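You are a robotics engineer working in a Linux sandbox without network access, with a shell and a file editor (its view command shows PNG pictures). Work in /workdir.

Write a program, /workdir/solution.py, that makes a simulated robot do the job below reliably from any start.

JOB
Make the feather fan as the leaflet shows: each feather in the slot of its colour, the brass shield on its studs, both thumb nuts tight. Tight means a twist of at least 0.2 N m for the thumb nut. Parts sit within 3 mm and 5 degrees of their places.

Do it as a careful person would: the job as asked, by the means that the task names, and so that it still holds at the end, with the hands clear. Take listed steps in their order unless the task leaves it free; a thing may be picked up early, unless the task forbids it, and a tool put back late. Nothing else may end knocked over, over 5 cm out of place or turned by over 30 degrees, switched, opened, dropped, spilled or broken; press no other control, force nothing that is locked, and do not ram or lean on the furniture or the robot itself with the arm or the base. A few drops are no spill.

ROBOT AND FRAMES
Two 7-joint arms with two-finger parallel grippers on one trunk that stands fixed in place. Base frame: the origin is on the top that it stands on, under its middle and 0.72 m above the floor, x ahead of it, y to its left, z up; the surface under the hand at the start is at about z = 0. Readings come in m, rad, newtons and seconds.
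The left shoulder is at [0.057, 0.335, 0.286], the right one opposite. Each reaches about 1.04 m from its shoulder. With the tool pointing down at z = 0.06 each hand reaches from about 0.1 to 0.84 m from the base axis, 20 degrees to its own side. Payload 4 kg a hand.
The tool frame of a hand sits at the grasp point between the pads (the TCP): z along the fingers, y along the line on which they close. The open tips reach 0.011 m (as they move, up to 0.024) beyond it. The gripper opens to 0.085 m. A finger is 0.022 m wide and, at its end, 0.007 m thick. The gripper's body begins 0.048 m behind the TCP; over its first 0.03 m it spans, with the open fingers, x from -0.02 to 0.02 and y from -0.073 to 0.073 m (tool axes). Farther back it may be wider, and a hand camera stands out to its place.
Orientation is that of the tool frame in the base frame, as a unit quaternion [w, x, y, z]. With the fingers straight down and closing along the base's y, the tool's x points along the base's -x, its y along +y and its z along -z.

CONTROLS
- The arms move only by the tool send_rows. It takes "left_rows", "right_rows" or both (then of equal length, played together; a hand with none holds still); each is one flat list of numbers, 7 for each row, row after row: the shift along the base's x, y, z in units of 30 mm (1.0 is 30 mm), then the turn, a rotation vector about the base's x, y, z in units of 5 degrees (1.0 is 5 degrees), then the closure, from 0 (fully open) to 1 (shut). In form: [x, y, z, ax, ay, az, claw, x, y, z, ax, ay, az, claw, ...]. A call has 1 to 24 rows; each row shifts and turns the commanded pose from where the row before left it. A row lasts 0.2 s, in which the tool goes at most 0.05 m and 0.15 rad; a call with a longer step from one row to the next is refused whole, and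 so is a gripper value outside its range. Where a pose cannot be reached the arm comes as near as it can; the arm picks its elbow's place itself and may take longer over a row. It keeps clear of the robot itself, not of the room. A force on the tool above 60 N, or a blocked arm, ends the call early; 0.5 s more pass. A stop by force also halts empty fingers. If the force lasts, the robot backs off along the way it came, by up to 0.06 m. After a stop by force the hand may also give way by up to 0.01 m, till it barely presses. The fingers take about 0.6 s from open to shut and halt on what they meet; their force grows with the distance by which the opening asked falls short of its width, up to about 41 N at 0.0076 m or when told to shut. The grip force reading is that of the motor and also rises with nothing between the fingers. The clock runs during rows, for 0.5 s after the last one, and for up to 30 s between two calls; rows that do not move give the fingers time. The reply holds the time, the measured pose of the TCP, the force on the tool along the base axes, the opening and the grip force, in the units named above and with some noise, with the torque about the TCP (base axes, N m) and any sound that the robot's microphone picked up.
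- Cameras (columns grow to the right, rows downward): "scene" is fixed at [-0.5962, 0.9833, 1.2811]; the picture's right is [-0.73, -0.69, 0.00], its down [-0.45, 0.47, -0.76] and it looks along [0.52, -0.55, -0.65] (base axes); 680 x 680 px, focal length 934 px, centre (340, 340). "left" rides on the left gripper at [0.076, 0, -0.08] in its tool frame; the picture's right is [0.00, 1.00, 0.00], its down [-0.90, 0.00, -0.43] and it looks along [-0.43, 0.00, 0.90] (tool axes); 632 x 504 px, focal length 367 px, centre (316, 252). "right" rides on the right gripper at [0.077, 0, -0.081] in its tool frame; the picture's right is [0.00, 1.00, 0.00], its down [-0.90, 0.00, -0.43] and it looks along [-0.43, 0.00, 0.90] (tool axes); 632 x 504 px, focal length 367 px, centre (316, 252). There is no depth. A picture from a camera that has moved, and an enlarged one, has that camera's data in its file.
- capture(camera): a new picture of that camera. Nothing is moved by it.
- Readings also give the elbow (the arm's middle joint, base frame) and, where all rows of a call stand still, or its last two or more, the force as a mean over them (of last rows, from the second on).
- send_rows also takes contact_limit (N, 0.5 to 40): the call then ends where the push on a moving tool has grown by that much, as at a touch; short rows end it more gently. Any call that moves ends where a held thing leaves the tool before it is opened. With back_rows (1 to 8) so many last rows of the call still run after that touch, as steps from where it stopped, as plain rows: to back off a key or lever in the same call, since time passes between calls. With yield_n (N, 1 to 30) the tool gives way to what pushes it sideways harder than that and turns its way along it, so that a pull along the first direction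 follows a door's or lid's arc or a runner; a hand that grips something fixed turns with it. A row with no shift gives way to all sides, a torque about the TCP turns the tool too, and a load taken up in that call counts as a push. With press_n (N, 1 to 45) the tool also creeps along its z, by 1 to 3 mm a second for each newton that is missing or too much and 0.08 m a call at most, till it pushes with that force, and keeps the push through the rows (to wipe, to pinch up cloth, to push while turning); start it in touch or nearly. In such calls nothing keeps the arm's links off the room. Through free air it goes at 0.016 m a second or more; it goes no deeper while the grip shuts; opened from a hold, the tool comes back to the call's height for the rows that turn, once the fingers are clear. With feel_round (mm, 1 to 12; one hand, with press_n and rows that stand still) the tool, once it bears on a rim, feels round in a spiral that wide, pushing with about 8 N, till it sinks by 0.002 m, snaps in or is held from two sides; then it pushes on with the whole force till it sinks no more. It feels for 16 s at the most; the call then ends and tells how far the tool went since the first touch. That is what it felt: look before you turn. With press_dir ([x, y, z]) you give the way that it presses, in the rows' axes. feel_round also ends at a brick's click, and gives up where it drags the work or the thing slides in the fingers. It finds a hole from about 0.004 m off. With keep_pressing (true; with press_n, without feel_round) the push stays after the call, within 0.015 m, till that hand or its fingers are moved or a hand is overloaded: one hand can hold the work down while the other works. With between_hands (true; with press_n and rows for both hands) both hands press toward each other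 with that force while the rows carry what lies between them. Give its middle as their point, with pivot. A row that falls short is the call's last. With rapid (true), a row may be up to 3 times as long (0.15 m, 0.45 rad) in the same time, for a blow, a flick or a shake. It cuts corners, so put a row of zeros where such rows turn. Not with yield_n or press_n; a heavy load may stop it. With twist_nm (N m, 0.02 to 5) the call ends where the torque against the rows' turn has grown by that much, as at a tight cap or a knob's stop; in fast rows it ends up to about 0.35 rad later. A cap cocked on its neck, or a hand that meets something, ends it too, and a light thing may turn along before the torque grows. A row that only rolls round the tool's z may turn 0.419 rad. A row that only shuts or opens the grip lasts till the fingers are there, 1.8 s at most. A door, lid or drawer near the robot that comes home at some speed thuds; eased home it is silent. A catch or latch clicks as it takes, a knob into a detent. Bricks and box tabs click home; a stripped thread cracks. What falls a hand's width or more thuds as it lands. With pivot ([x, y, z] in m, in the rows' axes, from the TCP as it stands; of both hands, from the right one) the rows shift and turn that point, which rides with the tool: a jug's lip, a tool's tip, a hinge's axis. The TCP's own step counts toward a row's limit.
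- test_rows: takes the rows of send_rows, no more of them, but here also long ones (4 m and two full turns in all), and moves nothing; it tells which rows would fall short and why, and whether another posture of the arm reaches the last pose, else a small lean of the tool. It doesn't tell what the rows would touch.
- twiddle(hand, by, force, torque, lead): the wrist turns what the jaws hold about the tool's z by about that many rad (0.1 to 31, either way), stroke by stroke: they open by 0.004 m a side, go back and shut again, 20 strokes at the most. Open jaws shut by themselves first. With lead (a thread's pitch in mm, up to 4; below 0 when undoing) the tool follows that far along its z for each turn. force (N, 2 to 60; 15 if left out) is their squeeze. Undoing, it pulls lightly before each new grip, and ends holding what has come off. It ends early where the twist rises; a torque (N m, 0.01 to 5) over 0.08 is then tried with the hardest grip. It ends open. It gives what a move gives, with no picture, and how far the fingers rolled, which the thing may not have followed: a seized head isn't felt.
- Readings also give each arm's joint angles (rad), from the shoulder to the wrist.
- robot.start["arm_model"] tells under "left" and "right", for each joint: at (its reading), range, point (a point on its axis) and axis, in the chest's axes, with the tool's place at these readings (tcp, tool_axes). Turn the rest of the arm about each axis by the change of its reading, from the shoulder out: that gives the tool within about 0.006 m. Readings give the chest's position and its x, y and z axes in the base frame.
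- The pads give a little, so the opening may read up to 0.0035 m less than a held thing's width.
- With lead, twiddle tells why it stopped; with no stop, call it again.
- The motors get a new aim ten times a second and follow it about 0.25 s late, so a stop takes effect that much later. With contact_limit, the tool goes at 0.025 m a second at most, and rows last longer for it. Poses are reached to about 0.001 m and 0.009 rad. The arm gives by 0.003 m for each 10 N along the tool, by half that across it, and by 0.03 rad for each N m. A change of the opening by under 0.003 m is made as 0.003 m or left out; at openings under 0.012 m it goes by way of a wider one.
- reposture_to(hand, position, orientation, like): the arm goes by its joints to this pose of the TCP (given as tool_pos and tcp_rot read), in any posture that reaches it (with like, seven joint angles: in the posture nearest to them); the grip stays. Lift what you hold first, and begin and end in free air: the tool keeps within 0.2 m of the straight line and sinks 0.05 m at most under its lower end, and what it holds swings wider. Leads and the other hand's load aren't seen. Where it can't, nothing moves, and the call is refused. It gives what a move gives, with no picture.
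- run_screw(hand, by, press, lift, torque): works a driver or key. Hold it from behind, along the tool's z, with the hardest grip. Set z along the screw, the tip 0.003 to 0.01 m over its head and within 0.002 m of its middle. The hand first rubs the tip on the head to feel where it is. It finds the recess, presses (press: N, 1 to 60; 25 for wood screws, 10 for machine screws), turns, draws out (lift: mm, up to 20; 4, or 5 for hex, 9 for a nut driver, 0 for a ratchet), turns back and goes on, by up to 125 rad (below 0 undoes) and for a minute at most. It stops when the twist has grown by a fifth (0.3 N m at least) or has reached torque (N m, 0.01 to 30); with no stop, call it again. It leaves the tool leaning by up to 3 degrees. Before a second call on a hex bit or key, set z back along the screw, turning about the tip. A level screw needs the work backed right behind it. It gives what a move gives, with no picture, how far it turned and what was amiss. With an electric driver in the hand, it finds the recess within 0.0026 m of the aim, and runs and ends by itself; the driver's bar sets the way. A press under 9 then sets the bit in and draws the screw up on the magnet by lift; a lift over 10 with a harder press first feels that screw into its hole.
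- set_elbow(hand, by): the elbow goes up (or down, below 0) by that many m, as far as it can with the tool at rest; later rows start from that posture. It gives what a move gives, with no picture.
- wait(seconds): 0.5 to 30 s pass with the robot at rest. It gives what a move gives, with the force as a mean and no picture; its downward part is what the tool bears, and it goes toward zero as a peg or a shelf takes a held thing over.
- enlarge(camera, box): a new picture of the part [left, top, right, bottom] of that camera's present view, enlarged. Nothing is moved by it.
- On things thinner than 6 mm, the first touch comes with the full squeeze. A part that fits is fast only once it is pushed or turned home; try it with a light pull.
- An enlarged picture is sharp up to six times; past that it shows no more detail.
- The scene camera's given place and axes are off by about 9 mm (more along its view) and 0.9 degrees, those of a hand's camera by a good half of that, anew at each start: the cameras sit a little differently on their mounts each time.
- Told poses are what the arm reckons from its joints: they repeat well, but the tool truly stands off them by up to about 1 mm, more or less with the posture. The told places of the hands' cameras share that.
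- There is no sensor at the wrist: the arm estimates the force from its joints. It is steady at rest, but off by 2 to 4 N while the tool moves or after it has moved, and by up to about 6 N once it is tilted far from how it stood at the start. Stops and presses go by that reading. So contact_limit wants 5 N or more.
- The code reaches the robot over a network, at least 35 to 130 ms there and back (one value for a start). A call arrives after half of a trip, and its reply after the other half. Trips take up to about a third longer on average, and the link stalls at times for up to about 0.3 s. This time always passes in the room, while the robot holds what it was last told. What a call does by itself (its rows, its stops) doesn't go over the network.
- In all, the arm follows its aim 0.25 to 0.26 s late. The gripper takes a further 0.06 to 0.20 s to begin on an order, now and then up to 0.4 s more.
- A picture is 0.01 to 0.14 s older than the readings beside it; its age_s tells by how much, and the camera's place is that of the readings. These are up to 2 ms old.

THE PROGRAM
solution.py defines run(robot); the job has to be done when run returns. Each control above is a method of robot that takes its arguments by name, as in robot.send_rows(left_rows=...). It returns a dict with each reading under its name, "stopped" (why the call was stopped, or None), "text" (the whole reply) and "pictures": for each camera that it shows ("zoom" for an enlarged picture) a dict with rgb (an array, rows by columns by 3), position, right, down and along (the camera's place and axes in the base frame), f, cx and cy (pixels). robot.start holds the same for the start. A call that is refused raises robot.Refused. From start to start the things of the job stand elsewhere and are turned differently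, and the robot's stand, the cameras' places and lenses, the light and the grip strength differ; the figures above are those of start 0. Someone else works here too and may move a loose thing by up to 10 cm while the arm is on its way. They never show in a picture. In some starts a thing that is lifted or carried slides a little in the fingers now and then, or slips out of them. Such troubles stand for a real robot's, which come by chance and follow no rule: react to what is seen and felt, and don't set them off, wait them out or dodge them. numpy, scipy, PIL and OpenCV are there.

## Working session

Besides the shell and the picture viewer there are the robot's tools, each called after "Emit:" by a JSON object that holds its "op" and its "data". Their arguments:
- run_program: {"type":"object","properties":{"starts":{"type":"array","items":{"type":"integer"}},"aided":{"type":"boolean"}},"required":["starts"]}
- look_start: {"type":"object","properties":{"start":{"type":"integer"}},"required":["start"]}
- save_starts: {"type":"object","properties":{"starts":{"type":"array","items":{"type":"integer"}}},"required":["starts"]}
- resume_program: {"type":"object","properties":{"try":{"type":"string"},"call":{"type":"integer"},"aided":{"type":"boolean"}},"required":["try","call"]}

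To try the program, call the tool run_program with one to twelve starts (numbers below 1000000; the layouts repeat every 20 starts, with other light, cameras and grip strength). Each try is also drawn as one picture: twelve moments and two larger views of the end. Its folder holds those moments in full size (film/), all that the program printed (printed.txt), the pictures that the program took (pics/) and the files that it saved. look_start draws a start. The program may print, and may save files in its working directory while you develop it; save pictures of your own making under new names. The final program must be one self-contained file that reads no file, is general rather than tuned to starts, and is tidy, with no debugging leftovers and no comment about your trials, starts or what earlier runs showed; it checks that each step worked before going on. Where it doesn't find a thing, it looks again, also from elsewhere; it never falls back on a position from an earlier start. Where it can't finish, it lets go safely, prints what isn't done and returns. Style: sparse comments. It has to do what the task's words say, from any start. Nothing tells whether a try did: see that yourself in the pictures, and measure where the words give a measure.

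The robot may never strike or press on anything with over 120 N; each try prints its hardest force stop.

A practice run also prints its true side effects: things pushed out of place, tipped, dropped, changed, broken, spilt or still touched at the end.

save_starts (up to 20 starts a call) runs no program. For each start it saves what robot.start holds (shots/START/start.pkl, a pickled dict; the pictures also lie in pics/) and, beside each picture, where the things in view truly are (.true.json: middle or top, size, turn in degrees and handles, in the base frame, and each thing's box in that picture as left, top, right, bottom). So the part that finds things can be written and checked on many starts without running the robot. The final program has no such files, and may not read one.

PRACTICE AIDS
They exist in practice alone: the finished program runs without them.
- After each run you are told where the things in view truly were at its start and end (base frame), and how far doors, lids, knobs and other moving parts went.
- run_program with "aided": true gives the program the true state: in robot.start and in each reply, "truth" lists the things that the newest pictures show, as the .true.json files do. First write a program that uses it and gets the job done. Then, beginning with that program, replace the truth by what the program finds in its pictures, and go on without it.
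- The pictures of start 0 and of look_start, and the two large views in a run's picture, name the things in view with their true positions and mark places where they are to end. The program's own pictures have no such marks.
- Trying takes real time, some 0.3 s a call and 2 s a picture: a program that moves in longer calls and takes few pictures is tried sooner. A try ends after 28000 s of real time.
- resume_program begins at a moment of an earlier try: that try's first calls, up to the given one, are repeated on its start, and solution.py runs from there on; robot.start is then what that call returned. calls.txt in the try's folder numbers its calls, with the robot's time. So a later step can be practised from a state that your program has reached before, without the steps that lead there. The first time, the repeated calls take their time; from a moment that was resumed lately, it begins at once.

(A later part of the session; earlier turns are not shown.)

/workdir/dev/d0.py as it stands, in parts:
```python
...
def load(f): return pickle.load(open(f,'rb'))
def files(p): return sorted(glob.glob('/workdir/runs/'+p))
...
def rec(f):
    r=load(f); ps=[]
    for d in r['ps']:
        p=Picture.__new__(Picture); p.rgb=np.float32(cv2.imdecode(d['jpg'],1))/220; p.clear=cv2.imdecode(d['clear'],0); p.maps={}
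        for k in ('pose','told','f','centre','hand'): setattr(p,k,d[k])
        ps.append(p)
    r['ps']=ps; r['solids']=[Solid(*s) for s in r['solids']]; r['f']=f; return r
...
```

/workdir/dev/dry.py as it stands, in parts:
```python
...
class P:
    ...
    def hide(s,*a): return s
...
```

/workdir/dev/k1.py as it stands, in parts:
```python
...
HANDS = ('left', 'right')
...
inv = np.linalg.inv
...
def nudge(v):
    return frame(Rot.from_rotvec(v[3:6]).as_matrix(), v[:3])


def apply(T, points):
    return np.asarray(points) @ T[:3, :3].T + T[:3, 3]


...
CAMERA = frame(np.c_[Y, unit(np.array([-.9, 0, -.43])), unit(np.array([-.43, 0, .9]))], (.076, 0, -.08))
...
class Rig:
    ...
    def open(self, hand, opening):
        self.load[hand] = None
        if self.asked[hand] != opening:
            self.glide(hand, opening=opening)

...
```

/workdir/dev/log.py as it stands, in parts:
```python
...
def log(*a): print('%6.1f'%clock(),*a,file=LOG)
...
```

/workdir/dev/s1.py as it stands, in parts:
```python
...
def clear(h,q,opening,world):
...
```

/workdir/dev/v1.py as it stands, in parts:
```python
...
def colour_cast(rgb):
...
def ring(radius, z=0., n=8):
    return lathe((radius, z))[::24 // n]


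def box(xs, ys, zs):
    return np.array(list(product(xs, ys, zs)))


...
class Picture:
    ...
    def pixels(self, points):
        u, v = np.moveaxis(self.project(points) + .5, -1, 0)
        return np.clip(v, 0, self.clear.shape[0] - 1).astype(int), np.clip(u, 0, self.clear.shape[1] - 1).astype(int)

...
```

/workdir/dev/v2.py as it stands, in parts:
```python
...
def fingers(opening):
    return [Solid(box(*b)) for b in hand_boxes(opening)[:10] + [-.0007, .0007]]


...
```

View /workdir/pics/m2.png

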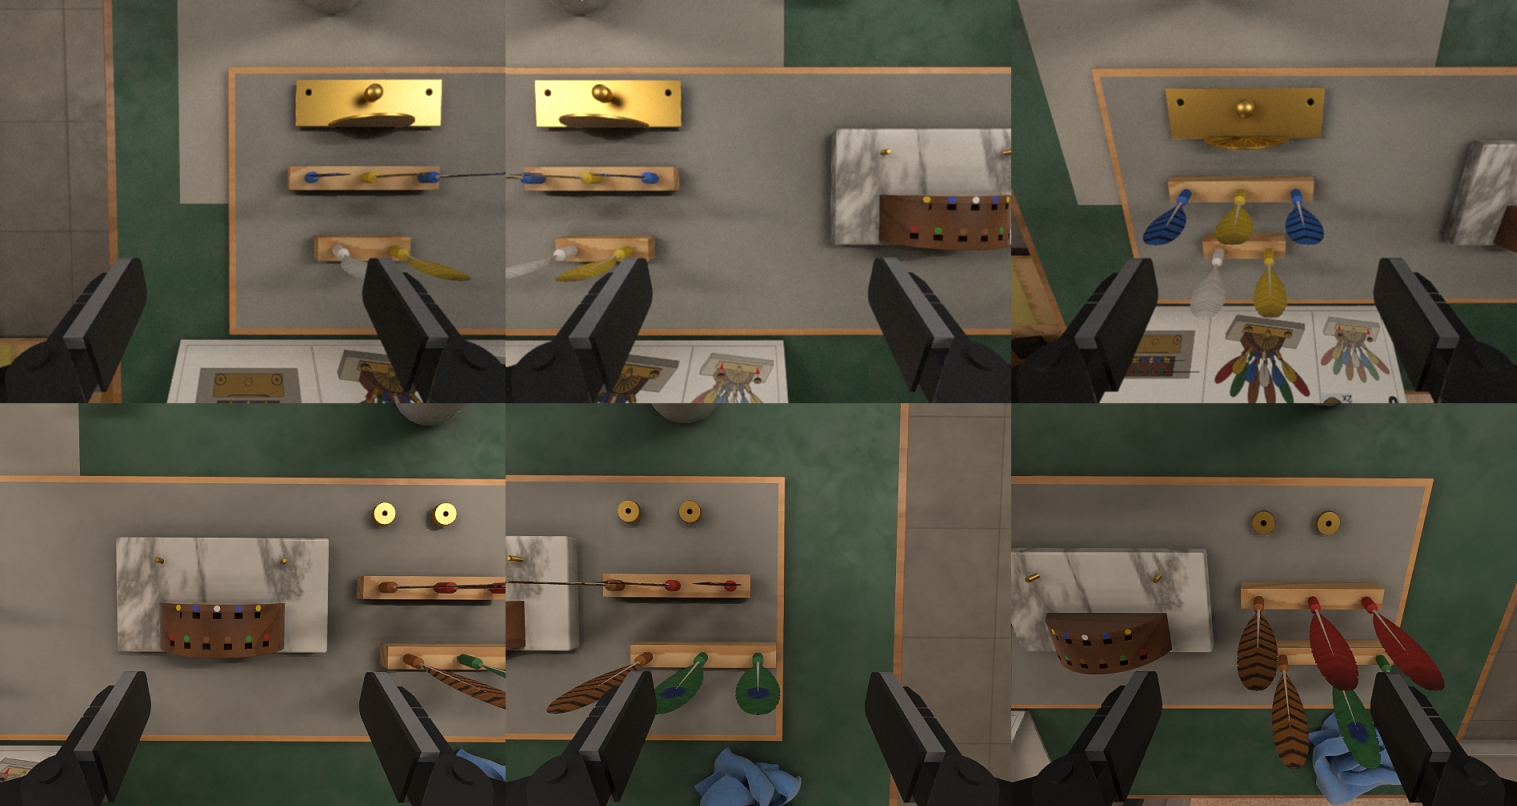

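```bash
cd /workdir/dev; cat >> d0.py <<'E'
import json
def survey_pics(run):
    """the six survey pictures of a run, with the mounts from its log"""
    import re
    line=[l for l in open('/workdir/runs/%s/log.txt'%run) if 'SURVEY' in l][0]
    ms=[np.array([float(v) for v in a.split(',')]) for a in re.findall(r'array\(\[([^\]]*)\]\)',line)[:2]]
    M={h:nudge(np.r_[m[:3]/1000,np.radians(m[3:])]) for h,m in zip(HANDS,ms)}; ps=[]; cast={}
    for f in [f for f in files(run+'/pics/*.png') if '000_' not in f][:6]:
        d=json.load(open(f[:-3]+'json')); d['rgb']=cv2.imread(f)[...,::-1]; h=f[:-4].split('_')[-1]
        cast.setdefault(h,colour_cast(d['rgb'])); p=Picture(d,h,M[h],cast[h]); p.hide(fingers(.085),p.told@inv(CAMERA)); ps.append(p)
    return ps
def hsv_at(p,pts):
    i=p.pixels(pts); ok=p.clear[i]>0
    if ok.sum()<len(pts)/2: return None
    return np.median(cv2.cvtColor(p.rgb[i][ok][None],cv2.COLOR_RGB2HSV)[0],0).round(2).tolist()
E
python - <<'E'
from d0 import *
fmt=lambda L:' '.join('(%d %.2f %.2f)'%tuple(x) for x in L if x)
for run in ('018_start1','018_start4','018_start5','018_start8'):
    ps=survey_pics(run)
    print(run,'green',fmt(hsv_at(p,np.linspace((.38,y,.04),(.38,y,.055),5)) for p in ps for y in(.357,.419)))
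    print('   vane',fmt(hsv_at(p,box([.38],[.419-.008,.419+.008],[.1,.12])) for p in ps),'table',fmt(hsv_at(p,box([.52,.54],[.1,.15],[0])) for p in ps))
    print('   brass',fmt(hsv_at(p,ring(.008,.022)+[.215,.27,0]) for p in ps),fmt(hsv_at(p,box([.2,.22],[-.35,-.24],[.02])) for p in ps))
for r in [rec(f) for f in files('018_start[458]/a001[38].pkl')]:
    print(r['solids'][0].paint,fmt([hsv_at(r['ps'][0],apply(r['out'],ring(.004,.015)))]))
E
```

```text
018_start1 green (118 0.48 0.20) (131 0.49 0.30) (134 0.45 0.33) (2 0.69 0.32)
   vane (133 0.47 0.23) table (144 0.31 0.19) (144 0.30 0.22)
   brass (52 0.41 0.81) (42 0.60 0.62) (40 0.64 0.40) (52 0.45 0.71) (118 0.30 0.86) (42 0.61 0.49)
018_start4 green (120 0.47 0.23) (129 0.47 0.33) (130 0.46 0.34) (3 0.73 0.30)
   vane (130 0.46 0.24) table (142 0.32 0.20) (143 0.29 0.23) (141 0.31 0.20)
   brass (68 0.33 0.94) (41 0.59 0.58) (40 0.64 0.37) (57 0.42 0.80) (63 0.39 0.93) (40 0.62 0.45)
018_start5 green (124 0.44 0.36) (134 0.44 0.49) (139 0.42 0.59) (1 0.66 0.60)
   vane (136 0.45 0.44) table (147 0.29 0.32) (151 0.30 0.38)
   brass (76 0.25 0.97) (41 0.60 0.83) (39 0.62 0.63) (59 0.39 0.81) (123 0.28 0.90) (41 0.61 0.53)
018_start8 green (119 0.48 0.21) (134 0.47 0.32) (136 0.45 0.35) (1 0.68 0.31)
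   vane (137 0.48 0.25) table (141 0.32 0.23) (144 0.31 0.22) (149 0.31 0.24)
   brass (61 0.33 0.88) (41 0.62 0.54) (40 0.65 0.43) (67 0.40 0.83) (58 0.44 0.87) (40 0.63 0.44)
red (5 0.81 0.30)
green (116 0.50 0.16)
red (4 0.72 0.39)
green (135 0.49 0.27)
red (4 0.79 0.25)
green (134 0.52 0.18)
```

```bash
cd /workdir/dev; cat build.sh; wc -l k1.py w1.py v1.py v2.py j0.py j1.py log.py; cat k1.py
```

```text
#!/bin/sh
# build.sh [extra dev files]: without arguments gives the final program
cd /workdir/dev; cat k1.py w1.py v1.py v2.py j0.py j1.py "$@" > /workdir/solution.py; python -m pyflakes /workdir/solution.py 2>/dev/null; python -c "import ast;ast.parse(open('/workdir/solution.py').read())"; wc -l /workdir/solution.py
  353 k1.py
   72 w1.py
  224 v1.py
  136 v2.py
   73 j0.py
  538 j1.py
   94 log.py
 1490 total
"""Builds the feather fan: the long row, the short row, the shield, the two thumb nuts."""
from collections import Counter, namedtuple
from functools import cache
from heapq import heappop, heappush
from itertools import count, islice, product

import cv2
import numpy as np
from scipy.ndimage import gaussian_filter1d
from scipy.optimize import least_squares
from scipy.sparse.csgraph import shortest_path
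from scipy.spatial import ConvexHull
from scipy.spatial.transform import Rotation as Rot

HANDS = ('left', 'right')
OTHER = {'left': 'right', 'right': 'left'}
SIDE = {'left': 1, 'right': -1}
X, Y, Z = np.eye(3)
inv = np.linalg.inv
norm = np.linalg.norm


class Mishap(Exception):
    """A step did not work."""


# ---- geometry

def unit(v):
    return v / norm(v, axis=-1, keepdims=True)


def frame(R=np.eye(3), p=(0, 0, 0)):
    T = np.eye(4)
    T[:3, :3], T[:3, 3] = R, p
    return T


def shift(x=0., y=0., z=0.):
    return frame(p=(x, y, z))


def turn(axis, deg):
    return frame(Rot.from_rotvec(np.radians(deg) * axis).as_matrix())


def nudge(v):
    return frame(Rot.from_rotvec(v[3:6]).as_matrix(), v[:3])


def apply(T, points):
    return np.asarray(points) @ T[:3, :3].T + T[:3, 3]


def pointing(heading, tilt):
    """Tool leaning by tilt from the vertical, its fingers toward heading, its camera underneath."""
    return turn(Z, heading) @ turn(Y, 180 - tilt)


def balls(points, radius):
    points = np.reshape(points, (-1, 3))
    return np.c_[points, np.broadcast_to(radius, len(points))]


def rod(a, b, radius, n):
    return balls(np.linspace(a, b, n), radius)


def slab(xs, ys, top, radius):
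    axes = [np.linspace(a + radius, b - radius, int((b - a) / radius / 1.4) + 1) for a, b in (xs, ys)]
    return balls(np.stack(np.meshgrid(*axes, top - radius), -1), radius)


def placed(T, shape):
    return np.c_[apply(T, shape[:, :3]), shape[:, 3]]


def ball_gap(centres, radii, shape):
    flat = centres.reshape(-1, 3)
    square = (flat ** 2).sum(1)[:, None] + (shape[:, :3] ** 2).sum(1) - 2 * flat @ shape[:, :3].T
    gap = (np.sqrt(np.maximum(square, 0)) - shape[:, 3]).min(1)
    return (gap.reshape(centres.shape[:2]) - radii).min(1)


# ---- the robot's body

MAST = np.vstack([rod((0, 0, .03), (0, 0, .09), .055, 2), rod((-.07, 0, .1), (.09, 0, .1), .035, 6),
                  rod((0, 0, .09), (-.144, 0, .715), .028, 20), rod((-.144, 0, .715), (-.14, 0, .87), .035, 5),
                  rod((-.14, 0, .87), (0, 0, .83), .07, 4)])
LINK_RADII = np.repeat([.05, .052, .048, .045], [6, 12, 10, 4])
HAND_BALLS = np.array([[0, 0, -.02, .07], [.02, 0, -.08, .09], [.02, 0, -.14, .09]])
CAMERA = frame(np.c_[Y, unit(np.array([-.9, 0, -.43])), unit(np.array([-.43, 0, .9]))], (.076, 0, -.08))


def fingertip(opening):
    return np.sqrt(.0575 ** 2 - (opening / 2 - .0055) ** 2) - .033


def hand_boxes(opening):
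    h, tip = opening / 2, fingertip(opening)
    finger = [(.011, h, h + .0065, tip - .006, tip),
              (.011, h, h + .013, tip - .0375, tip - .006),
              (.0135, h, h + .022, tip - .046, tip - .0375),
              (.0195, max(0, h - .012), h + .032, tip - .064, tip - .046),
              (.0195, 0, max(.052, h + .031), tip - .078, tip - .064),
              (.0195, 0, max(.063, h + .028), -.095, tip - .078)]
    boxes = [(-x, x, *sorted((s * a, s * b)), c, d) for x, a, b, c, d in finger for s in (-1, 1)]
    boxes += [(-.0375, .0375, -.0425, .0425, -.15, -.075), (-.055, -.03, -.02, .02, -.125, -.083),
              (.03, .1, -.047, .047, -.125, -.078), (-.045, .085, -.05, .05, -.185, -.125)]
    return np.reshape(boxes, (-1, 3, 2))


def hand_gap(T, opening, shape, floor):
    """Least distance between the hand, at each of the poses T, and a set of balls."""
    boxes = hand_boxes(opening)
    middle, half = boxes.mean(2), np.diff(boxes)[..., 0] / 2
    T = np.reshape(T, (-1, 4, 4))
    local = (shape[:, :3] - T[:, None, :3, 3]) @ T[:, :3, :3]
    i, j = np.nonzero((np.abs(local - [.02, 0, -.08]) - shape[:, 3:] < [.11, .105, .135]).all(2))
    d = np.abs(local[i, j, None] - middle) - half
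    d = norm(np.maximum(d, 0), axis=2) + np.minimum(d.max(2), 0)
    gap = (T[:, 2, :3] @ middle.T - np.abs(T[:, 2, :3]) @ half.T).min(1) + T[:, 2, 3] - floor
    np.minimum.at(gap, i, d.min(1) - shape[j, 3])
    return np.minimum(gap, .03)


class Arm:
    """Kinematics of one arm, for many postures at once."""

    def __init__(self, start, hand):
        model, chest = start['arm_model'][hand], np.array(start['chest position'])
        self.at, self.axis = np.array(model['at']), unit(np.array(model['axis']))
        self.low, self.high = np.array(model['range']).T
        self.point = np.array(model['point']) + chest
        self.tool = frame(Rot.from_matrix(np.array(model['tool_axes']).T).as_matrix(), model['tcp'] + chest)
        self.cross = np.array([np.cross(np.eye(3), a) for a in self.axis])
        self.seeds = np.random.default_rng(0).uniform(self.low, self.high, (96, 7)) * [1, .5, 1, 1, 1, .8, 1]

    def forward(self, q):
        d = (np.atleast_2d(q) - self.at)[..., None, None]
        turns = np.eye(3) + np.sin(d) * self.cross + (1 - np.cos(d)) * (self.cross @ self.cross)
        T = np.tile(np.eye(4), (len(d), 1, 1))
        points, axes = np.empty((2, len(d), 7, 3))
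        R, t = T[:, :3, :3], T[:, :3, 3]
        for i in range(7):
            points[:, i], axes[:, i] = R @ self.point[i] + t, R @ self.axis[i]
            R = R @ turns[:, i]
            t = points[:, i] - R @ self.point[i]
        T[:, :3, :3], T[:, :3, 3] = R, t
        T = T @ self.tool
        return T, points, np.concatenate([np.cross(axes, T[:, None, :3, 3] - points), .3 * axes], 2)

    def inverse(self, goal, q, steps=20):
        q = np.array(np.atleast_2d(q), float)
        for _ in range(steps):
            T, _, J = self.forward(q)
            spin = Rot.from_matrix(goal[:3, :3] @ T[:, :3, :3].transpose(0, 2, 1)).as_rotvec()
            error = np.c_[goal[:3, 3] - T[:, :3, 3], .3 * spin]
            good = norm(error, axis=1) < 1e-4
            if good.all():
                break
            dq = (J @ np.linalg.solve(J.transpose(0, 2, 1) @ J + 1e-4 * np.eye(6), error[..., None]))[..., 0]
            q += dq * np.minimum(1, .6 / (np.abs(dq).max(1, keepdims=True) + 1e-9))
        return q, good

    def ease(self, q):
        """1 where every joint is far enough from its stops for the arm to follow rows calmly."""
        slack = np.minimum(q - self.low, self.high - q)
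        return (slack / [.4, .4, .4, .12, .4, .3, .4]).min(-1)

    def agility(self, q):
        return np.linalg.svd(self.forward(q)[2], compute_uv=False)[:, -1] / .06

    def links(self, q):
        T, points, _ = self.forward(q)
        shoulder, elbow, wrist = points[:, 1], points[:, 3], points[:, 5]
        flange = T[:, :3, 3] - .19 * T[:, :3, 2]
        spans = [(shoulder * [1, 1, 0], shoulder, 6), (shoulder, elbow, 12), (elbow, wrist, 10), (wrist, flange, 4)]
        return T, np.concatenate([np.linspace(a, b, n + 1, axis=1)[:, 1:] for a, b, n in spans], 1)


class Load:
    """What a hand holds: its shape, its pose in the tool frame, and how it may be laid on the table."""

    def __init__(self, shape, pose, width, rest):
        self.shape, self.pose, self.width, self.rest = shape, pose, width, rest


class Rig:
    """Both arms, with what they hold."""

    def __init__(self, robot):
        self.robot, self.state = robot, robot.start
        self.arms = {h: Arm(robot.start, h) for h in HANDS}
        self.asked = {h: self.opening(h) for h in HANDS}
        self.load = dict.fromkeys(HANDS)
        self.random = np.random.default_rng(0)

    def joints(self, hand):
        return np.array(self.state[hand + '_joint angles'])

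    def pose(self, hand):
        w, x, y, z = self.state[hand + '_tcp_rot']
        return frame(Rot.from_quat([x, y, z, w]).as_matrix(), self.state[hand + '_tool_pos'])

    def opening(self, hand):
        return self.state[hand + '_opening']

    def body(self, hand, q):
        T, links = self.arms[hand].links(q)
        return np.vstack([balls(links[0], LINK_RADII), [[*links[0, 5], .065]], placed(T[0], HAND_BALLS)])

    def link_gap(self, links, world):
        links, radii = links[:, 8:], LINK_RADII[8:]
        room = np.minimum(links - [-.35, -.9, 0], [.9, .9, 1.4] - links).min(2) - radii
        return np.minimum(ball_gap(links, radii, world), room.min(1)) - .01

    def postures(self, hand, path, world):
        """Postures at the first pose of a path, and for each a grade: 1 if it follows the path with ease."""
        arm = self.arms[hand]
        spans = [norm(apply(T, [0, 0, -.31]) - arm.point[1]) for T in path]
        if min(spans) < .245 or max(spans) > .73:
            return np.zeros((0, 7)), np.zeros(0)
        q, good = arm.inverse(path[0], np.vstack([arm.seeds, self.joints(hand)]))
        q = (q + np.pi) % (2 * np.pi) - np.pi
        q = first = q[good & (arm.ease(q) > .1)]
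        grade = np.ones(len(q))
        for T in path if len(q) else ():
            q, good = arm.inverse(T, q, 8)
            gap = self.link_gap(arm.links(q)[1], world)
            grade = np.min([grade, good, arm.ease(q), arm.agility(q), gap / .015], 0)
        return first[grade > 0], grade[grade > 0]

    def route(self, hand, goal, world):
        """Postures that lead to the goal on straight lines of the joints."""
        arm, start, load = self.arms[hand], self.joints(hand), self.load[hand]
        near = np.vstack([world, self.body(hand, start)[:6]])

        def gaps(q):
            T, links = arm.links(q)
            gap = np.minimum(hand_gap(T, self.opening(hand), near, BOARD), self.link_gap(links, world))
            if load:
                held = apply(load.pose, load.shape[:, :3]) @ T[:, :3, :3].transpose(0, 2, 1) + T[:, None, :3, 3]
                gap = np.min([gap, ball_gap(held, load.shape[:, 3], near), held[..., 2].min(1) - BOARD], 0)
            return gap, T[:, :3, 3]

        end_gaps, ends = gaps([start, goal])

        def free(q):
            gap, p = gaps(q)
            need = (end_gaps - .003 + .1 * norm(p[:, None] - ends, axis=2)).min(1)
            return gap > np.minimum(need, .022), p

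        def passable(a, b):
            for n in (7, int(np.abs(b - a) @ [.7, .7, .5, .5, .35, .35, .1] / .02) + 3):
                ok, p = free(np.linspace(a, b, n))
                line = np.linspace(p[0], p[-1], n)
                if not ok.all() or norm(p - line, axis=1).max() > .15 or p[:, 2].min() < line[:, 2].min() - .04:
                    return False
            return True

        if passable(start, goal):
            return [goal]
        raised = [arm.inverse(shift(z=z) @ arm.forward(q)[0][0], q)[0][0] for q in (start, goal) for z in (.05, .11, .19)]
        for spread in (.1, .25, .5, .9):
            a, b = np.array(raised)[self.random.integers(0, 3, (2, 120)) + [[0], [3]]]
            via = np.vstack([raised, a + self.random.random((120, 1)) * (b - a) + self.random.normal(0, spread, a.shape)])
            nodes = np.vstack([start, goal, via[(arm.ease(via) > .1) & (arm.agility(via) > .4) & free(via)[0]]])
            p = arm.forward(nodes)[0][:, :3, 3]
            cost = np.abs(nodes[:, None] - nodes).max(2) + 4 * norm(p[:, None] - p, axis=2) + .3
            tested = set()
            for _ in range(150):
                before = shortest_path(cost, indices=0, return_predecessors=True)[1]
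                if before[1] < 0:
                    break
                way = [1]
                while way[0]:
                    way.insert(0, before[way[0]])
                for edge in zip(way, way[1:]):
                    if edge not in tested and not passable(*nodes[list(edge)]):
                        cost[edge] = cost[edge[::-1]] = 0
                        break
                    tested.add(edge)
                else:
                    return nodes[way[1:]]
        return None

    def travel(self, hand, path, world, then=None):
        """Brings the tool to the first pose of a path, in a posture that suits it and the path that comes next."""
        arm, world = self.arms[hand], np.vstack([world, self.body(OTHER[hand], self.joints(OTHER[hand]))])
        q, grade = self.postures(hand, path, world)
        if len(q):
            merit = 3 * grade + 2 * arm.forward(q)[1][:, 3, 2] - .1 * np.abs(q[:, [0, 2]]).sum(1)
            merit -= (.6 if self.load[hand] else .25) * np.abs(q - self.joints(hand)).max(1)
            later, grade = self.postures(hand, then, world) if then else ((), ())
            if len(later):
                merit += (3 * grade - .6 * np.abs(q[:, None] - later).max(2)).max(1)
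            q = q[np.argsort(-merit)[:5]]
        for goal in q:
            route = self.route(hand, goal, world)
            if route is not None and all(self.reposture(hand, via) for via in route):
                return
        raise Mishap(f'the {hand} arm finds no way to {np.round(path[0][:3, 3], 2)}')

    def reposture(self, hand, q, splits=2):
        T = self.arms[hand].forward(q)[0][0]
        x, y, z, w = Rot.from_matrix(T[:3, :3]).as_quat().tolist()
        try:
            self.take_in(self.robot.reposture_to(hand=hand, position=T[:3, 3].tolist(), orientation=[w, x, y, z],
                                                 like=q.tolist()))
        except self.robot.Refused:
            return splits > 0 and all(self.reposture(hand, via, splits - 1) for via in ((self.joints(hand) + q) / 2, q))
        return norm(self.pose(hand)[:3, 3] - T[:3, 3]) < .01

    def take_in(self, reply):
        self.state = reply
        for hand, load in self.load.items():
            if load and abs(self.opening(hand) - load.width) > .0018:
                load.width = self.opening(hand)
                raise Mishap(f'the part slipped in the {hand} hand')

    def send(self, hand, rows, **options):
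        claw = np.clip(1 - self.asked[hand] / .085, 0, 1)
        for i in range(0, len(rows), 24):
            flat = [float(v) for row in rows[i:i + 24] for v in (*row, claw)]
            self.take_in(self.robot.send_rows(**{hand + '_rows': flat}, **options))
            if self.state['stopped']:
                return False
        return True

    def glide(self, hand, *poses, step=.015, opening=None, **options):
        """Sets the opening, then goes on straight lines through the poses; False if the move was stopped."""
        rows, here = [], self.pose(hand)
        if opening is not None:
            self.asked[hand], rows = opening, [np.zeros(6)]
        for T in poses:
            move, spin = T[:3, 3] - here[:3, 3], Rot.from_matrix(T[:3, :3] @ here[:3, :3].T).as_rotvec()
            n = int(max(norm(move) / step, norm(spin) / .145)) + 1
            rows += [np.r_[move / .03, spin / np.radians(5)] / n] * n
            here = T
        return self.send(hand, rows, **options)

    def open(self, hand, opening):
        self.load[hand] = None
        if self.asked[hand] != opening:
            self.glide(hand, opening=opening)

    def seize(self, hand, pose, shape, width, rest):
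        self.glide(hand, opening=0)
        if abs(self.opening(hand) - width) > .002:
            raise Mishap(f'the {hand} hand missed its grip')
        self.load[hand] = Load(shape, inv(self.pose(hand)) @ pose, self.opening(hand), rest)
        return self.load[hand]
```

```bash
cd /workdir/dev; cat w1.py v1.py
```

```text
# ---- the parts, in metres; a feather's frame lies where its tang enters a slot, z along the quill

BOARD, RACK, MARBLE = .009, .0315, .031
ARCH_AXIS, ARCH_RADIUS, TANG = .007, .074, .0205
ROWS = ((.0492, {-40: 'red', -24: 'green', -8: 'brown', 8: 'brown', 24: 'green', 40: 'red'}),
        (.0192, {-32: 'yellow', -16: 'blue', 0: 'white', 16: 'blue', 32: 'yellow'}))
LENGTH = dict(red=.1545, green=.1545, brown=.1545, yellow=.1095, blue=.1095, white=.1095)
STUDS, STUD_TOP = np.array([[-.038, -.068, MARBLE], [-.038, .068, MARBLE]]), .047
SHIELD_SEAT, NUT_HEIGHT, NUT_SEAT, PITCH = shift(-.032, 0, MARBLE), .013, .0465, .001


def on_arch(x, angle, radius=ARCH_RADIUS):
    return shift(x, 0, ARCH_AXIS) @ turn(X, -angle) @ shift(z=radius)


def feather_shape(colour):
    length = LENGTH[colour]
    parts = [rod((0, 0, .008), (0, 0, .023), .006, 4), rod((0, 0, .003 - TANG), (0, 0, 0), .003, 4)]
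    for z in np.arange(.03, length, .006):
        half = min(.017, .006 + .031 * (z - .028) / (length - .028), .008 + .6 * (length - z)) - .0015
        parts.append(rod((0, -half, z), (0, half, z), .0015, 5))
    return np.vstack(parts)


FEATHER = {colour: feather_shape(colour) for colour in LENGTH}
RACK_SHAPE = slab((-.012, .012), (-.032, .032), 0, .006)
FOOT_SHAPE = np.vstack([slab((-.065, .065), (-.12, .12), MARBLE, .008)]
                       + [placed(on_arch(0, a), rod((.014, 0, -.006), (.054, 0, -.006), .006, 6)) for a in range(-70, 71, 7)]
                       + [rod(s, s + .013 * Z, .003, 4) for s in STUDS])
SHIELD_SHAPE = np.vstack([slab((-.02, .032), (-.082, .082), .003, .0045), rod((0, 0, .005), (0, 0, .012), .009, 2)]
                         + [placed(turn(X, a), rod((.0305, 0, .02), (.0305, 0, .045), .003, 5)) for a in range(-90, 91, 12)])
NUT_SHAPE = balls([[.0065 * np.cos(a), .0065 * np.sin(a), -.0065] for a in np.arange(6) * np.pi / 3], .0065)


def feather_grasp(heading, tilt, reach=.011):
    """The tool in a feather's frame: the pads hold the collar and pass under the vane."""
    return shift(z=.025) @ pointing(heading, tilt) @ shift(.011, 0, reach - .025)


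def shield_grasp(heading, tilt):
    return shift(z=.009) @ pointing(heading, tilt) @ shift(z=-.0235)


def nut_grasp(heading, depth):
    return shift(z=-depth) @ pointing(heading, 8) @ shift(z=-.023)


GRASP_OPENING, RELEASE_OPENING, BRASS_OPENING = .02, .0155, .04
PADS = shift(-.008, 0, .019)
GRASPS = [(heading, tilt) for headings, tilts in (((-15, 15, 165, 195), (30, 25, 35, 22)),
                                                  ((-105, -75, 75, 105), (35, 30, 42)),
                                                  ((-45, 45, 135, 225), (35, 40, 45)))
          for tilt in tilts for heading in headings]


def feather_path(seat, grasp):
    """Tool poses: standing off, over the slot, in the slot, and drawn back from the collar."""
    return [seat @ shift(z=.035) @ grasp @ shift(z=-.055), seat @ shift(z=TANG + .005) @ grasp, seat @ grasp,
            seat @ grasp @ shift(z=-.028)]


class Socket:
    """A slot of the arch (with its colour and angle) or a hole in a rack."""

    def __init__(self, pose, colour=None, angle=0, holds=None):
        self.pose, self.colour, self.angle, self.holds = pose, colour, angle, holds

    def feather_pose(self):
        sag = 3.4 * np.sign(self.angle)
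        return self.pose @ shift(z=-.01) @ turn(X, -sag) @ shift(z=.01)


# ---- seeing

BINS = 121
# hue, its tolerance, and the least saturation
PAINTS = dict(red=(3, 11, .4), brown=(26, 6, .5), brass=(42, 8, .35), yellow=(52, 7, .35), green=(128, 22, .35),
              blue=(220, 20, .3), wood=(33, 8, .2))


def likeness(rgb, paint):
    hsv = cv2.cvtColor(np.float32(rgb).reshape(1, -1, 3), cv2.COLOR_RGB2HSV).reshape(rgb.shape)
    hue, saturation, value = np.moveaxis(hsv, -1, 0)
    if paint == 'dark':
        return np.clip(1.6 - 7 * value, 0, 1)
    if paint in ('white', 'grey'):
        return np.clip(1.8 - 6 * saturation, 0, 1) * np.clip(6 * value - .6, 0, 1)
    middle, tolerance, least = PAINTS[paint]
    off = ((hue - middle + 180) % 360 - 180) / tolerance
    return np.exp(-off ** 4) * np.clip(.5 + 4 * (saturation - least), 0, 1)


def colour_cast(rgb):
    pixels = rgb[::4, ::4].reshape(-1, 3).astype(float)
    tint = np.log(pixels[(pixels.min(1) > 30) & (pixels.max(1) < 250)])
    tint -= tint.mean(1, keepdims=True)
    grey = np.zeros(3)
    for reach in (.3, .2, .12, .08, .06, .06):
        grey = np.median(tint[norm(tint - grey, axis=1) < reach], 0)
    return np.exp(grey)


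class Solid:
    """A convex piece of a part, or a flat mark on it that is seen from the side it faces."""

    def __init__(self, points, paint=None, facing=None):
        self.points, self.paint, self.facing = np.reshape(points, (-1, 3)), paint, facing
        self.planes = None if facing is not None else np.unique(ConvexHull(self.points).equations.round(7), axis=0)

    def hides(self, eye, points):
        height = self.planes[:, :3] @ eye + self.planes[:, 3] + .0002
        slope = (points - eye) @ self.planes[:, :3].T
        cross = -height / np.where(np.abs(slope) < 1e-12, 1e-12, slope)
        return np.where(slope < 0, cross, 0).max(1) < np.where(slope >= 0, cross, 1).min(1)


def lathe(*profile):
    return np.array([[r * np.cos(a), r * np.sin(a), z] for r, z in profile for a in np.arange(24) * np.pi / 12])


def ring(radius, z=0., n=8):
    return lathe((radius, z))[::24 // n]


def box(xs, ys, zs):
    return np.array(list(product(xs, ys, zs)))


def mark(T, points, paint):
    return Solid(apply(T, points), paint, T[:3, 2])


def facets(points, paint):
    """A convex solid as its flat faces, so that the creases between them count as edges."""
    return [Solid(points[np.abs(points @ plane[:3] + plane[3]) < 1e-6], paint, plane[:3]) for plane in Solid(points).planes]


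class Picture:
    def __init__(self, data, hand, mount, cast):
        self.hand = hand
        self.rgb = cv2.GaussianBlur(np.float32(data['rgb'] / cast / 255), None, .7)
        self.told = frame(Rot.from_matrix(np.c_[data['right'], data['down'], data['along']]).as_matrix(), data['position'])
        self.pose, self.f, self.centre = self.told @ mount, data['f'], np.array([data['cx'], data['cy']]) - .5
        self.clear = np.pad(np.ones(np.array(self.rgb.shape[:2]) - 6, np.uint8), 3)
        self.maps = {}

    def hide(self, solids, pose):
        for solid in solids:
            points = apply(pose, solid.points)
            if apply(inv(self.pose), points)[:, 2].min() > .005:
                cv2.fillConvexPoly(self.clear, cv2.convexHull(np.int32(self.project(points).round())), 0)
        self.maps = {}
        return self

    def map(self, paint):
        if paint not in self.maps:
            like = likeness(self.rgb, paint)
            if paint == 'white':
                value = self.rgb.mean(2)
                around = cv2.medianBlur(np.uint8(200 * value), 2 * int(self.f / 9) + 1) / 200
                like = like * np.clip(4 * (value / (around + .02) - 1), 0, 1)
            self.maps[paint] = cv2.GaussianBlur(np.float32(like), None, 1.2) * self.clear
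        return self.maps[paint]

    def pixels(self, points):
        u, v = np.moveaxis(self.project(points) + .5, -1, 0)
        return np.clip(v, 0, self.clear.shape[0] - 1).astype(int), np.clip(u, 0, self.clear.shape[1] - 1).astype(int)

    def project(self, points):
        local = (points - self.pose[:3, 3]) @ self.pose[:3, :3]
        return self.f * local[..., :2] / np.maximum(local[..., 2:], 1e-3) + self.centre

    def outline(self, solids, pose):
        """Points on the visible edges of the solids, their outward normals in the picture, and their solids."""
        eye, found = apply(inv(pose), self.pose[:3, 3]), []
        for index, solid in enumerate(solids):
            if solid.facing is None or unit(eye - solid.points.mean(0)) @ solid.facing > .15:
                pixels = self.project(apply(pose, solid.points))
                hull = cv2.convexHull(np.float32(pixels), returnPoints=False)[:, 0]
                hull = np.r_[hull, hull[0]]
                sides = np.diff(pixels[hull], axis=0)
                way = np.r_[0, np.cumsum(norm(sides, axis=1))]
                n = int(np.clip(way[-1] / 7, 10, 80))
                stops = (np.arange(n) + .5) / n * way[-1]
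                points = np.stack([np.interp(stops, way, axis) for axis in solid.points[hull].T], 1)
                normals = unit(sides[np.searchsorted(way, stops) - 1]) @ [[0, -1], [1, 0]]
                found.append(np.c_[points, normals, np.full(n, index)])
        found = np.vstack(found + [np.zeros((0, 6))])
        points = apply(pose, found[:, :3])
        seen = self.clear[self.pixels(points)] > 0
        for index, solid in enumerate(solids):
            if solid.facing is None:
                seen &= ~solid.hides(eye, found[:, :3]) | (found[:, 5] == index)
        return points[seen], found[seen, 3:5], found[seen, 5].astype(int)

    def edges(self, points, normals, reach, paints):
        """How much like the edge of a thing of that paint each place across the outline looks."""
        across = normals[:, None] * (reach[:, None] * np.linspace(-1, 1, BINS))[..., None]
        line = np.float32(self.project(points)[:, None] + across)
        along = np.float32(normals[:, None, ::-1] * [-1, 1])
        rgb = sum(cv2.remap(self.rgb, line + k * along, None, cv2.INTER_LINEAR, borderMode=cv2.BORDER_REPLICATE)
                  for k in (-3, -1.5, 0, 1.5, 3)) / 5
        smooth = gaussian_filter1d(rgb, 3, axis=1, mode='nearest')
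        step = 8 * norm(gaussian_filter1d(rgb, 3, axis=1, order=1, mode='nearest'), axis=2) / (smooth.mean(2) + .15)
        step /= step.max(1, keepdims=True) + .06
        inside = smooth[:, np.maximum(np.arange(BINS) - 9, 0)]
        for paint in set(paints) - {None}:
            step[paints == paint] *= .3 + .7 * likeness(inside[paints == paint], paint)
        return step


def align(pictures, solids, pose, spread, pivot=None, trust=.3):
    """Fits a part's outline to the pictures. spread tells how far it may be off, along and about the axes of
    the pivot, in mm and degrees. Gives its pose and how well its outline was seen, from 0 to 1."""
    pivot = pose if pivot is None else pivot
    spread = np.array(spread) * np.repeat([.001, np.pi / 180], 3)
    moved = lambda change: pivot @ nudge(change * spread) @ inv(pivot) @ pose
    paints, random = np.array([solid.paint for solid in solids]), np.random.default_rng(0)
    mean, scatter = np.zeros(6), np.eye(6)
    for _ in range(4):
        here, tables, slopes = moved(mean), [], []
        for picture in pictures:
            points, normals, owner = picture.outline(solids, here)
            if len(points):
                steps = [picture.project(apply(moved(mean + d) @ inv(here), points)) for d in .01 * np.eye(6)]
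                slope = ((np.array(steps) - picture.project(points)) * normals).sum(2).T * 100
                reach = np.maximum(3 * np.sqrt(((slope @ scatter) * slope).sum(1)), 9)
                tables.append(picture.edges(points, normals, reach, paints[owner]))
                slopes.append(slope / reach[:, None] * (BINS // 2))
        if not tables:
            return pose, 0.
        table, slope, origin = np.pad(np.vstack(tables), ((0, 0), (1, 1))), np.vstack(slopes), mean
        rows = np.arange(len(table))
        read = lambda change: table[rows, np.clip((change - origin) @ slope.T + BINS / 2 + 1, 0, BINS + 1).astype(int)]
        wide = scatter
        for n in (3000, 600, 400, 300, 300):
            trials = np.vstack([mean, random.multivariate_normal(mean, scatter, n)])
            score = trust * read(trials).sum(1) - (trials ** 2).sum(1) / 2
            best = trials[np.argsort(-score)[:30]]
            mean, scatter = best[:15].mean(0), 1.5 * np.cov(best.T) + .02 * scatter
        scatter = 2 * scatter + .06 * wide
    return moved(mean), read(mean).sum() / (len(rows) + 8)


def share(pictures, points, paint):
    """How much of the paint the pictures show at each set of points."""
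    pixels = [picture.pixels(points) for picture in pictures]
    shown = sum(picture.map(paint)[at].mean(-1) for picture, at in zip(pictures, pixels))
    return shown / np.maximum(sum(picture.clear[at].mean(-1) for picture, at in zip(pictures, pixels)), min(len(pictures), 1.5))


def rate(pictures, probes, poses):
    """probes: (points, paint, weight) with the paint that a part shows there, or for a weight below 0 does not."""
    scores = []
    for T in np.array_split(np.float32(poses), len(poses) // 20000 + 1):
        scores.append(sum(weight * share(pictures, points @ T[:, :3, :3].transpose(0, 2, 1) + T[:, None, :3, 3], paint)
                          for points, paint, weight in probes))
    return np.hstack(scores)


def spots(pictures, paint, size, area, heights, n, pitch):
    """The n points of a grid over the area (two corners) that show a patch of the paint, no larger than size."""
    grid = np.stack(np.meshgrid(*[np.arange(a, b, pitch) for a, b in zip(*area)], heights), -1).reshape(-1, 1, 3)
    score = share(pictures, np.float32(grid), paint)
    grid, score = grid[score > .2], score[score > .2]
    return grid[np.argsort(share(pictures, np.float32(grid + ring(size)), paint) - score)[:n], 0]


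def spread_out(places, turns, anchor):
    """Poses that have each of the turns and bring the anchor to each of the places."""
    poses = np.tile(np.array(turns), (len(places), 1, 1, 1))
    poses[..., :3, 3] = places[:, None] - poses[..., :3, :3] @ anchor
    return poses.reshape(-1, 4, 4)


def search(pictures, probes, poses, spread, n):
    """The n best places for a part, with their scores, starting from many poses."""
    random, found = np.random.default_rng(0), []
    spread, middle = np.array(spread) * np.repeat([.001, np.pi / 180], 3), probes[0][0].mean(0)
    ends = np.c_[probes[0][0][[0, -1]], np.ones(2)].T
    apart = lambda a, b: norm((a - b)[..., :3, :] @ ends, axis=-2).max(-1) > .015
    poses = poses[np.argsort(-rate(pictures, probes, poses))] if len(poses) else poses
    while len(poses) and len(found) < 2 * n + 4:
        best, poses = poses[0], poses[apart(poses, poses[0])]
        for scale in .8 ** np.arange(8):
            change = random.normal(0, scale * spread, (200, 6)) * (np.arange(200) > 0)[:, None]
            trials = np.tile(np.eye(4), (200, 1, 1))
            trials[:, :3, :3] = Rot.from_rotvec(change[:, 3:]).as_matrix()
            trials[:, :3, 3] = change[:, :3] + middle - trials[:, :3, :3] @ middle
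            scores = rate(pictures, probes, best @ trials)
            best = best @ trials[scores.argmax()]
        found.append((scores.max(), best))
    found.sort(key=lambda entry: -entry[0])
    return [(score, T) for i, (score, T) in enumerate(found) if all(apart(T, better) for _, better in found[:i])][:n]
```

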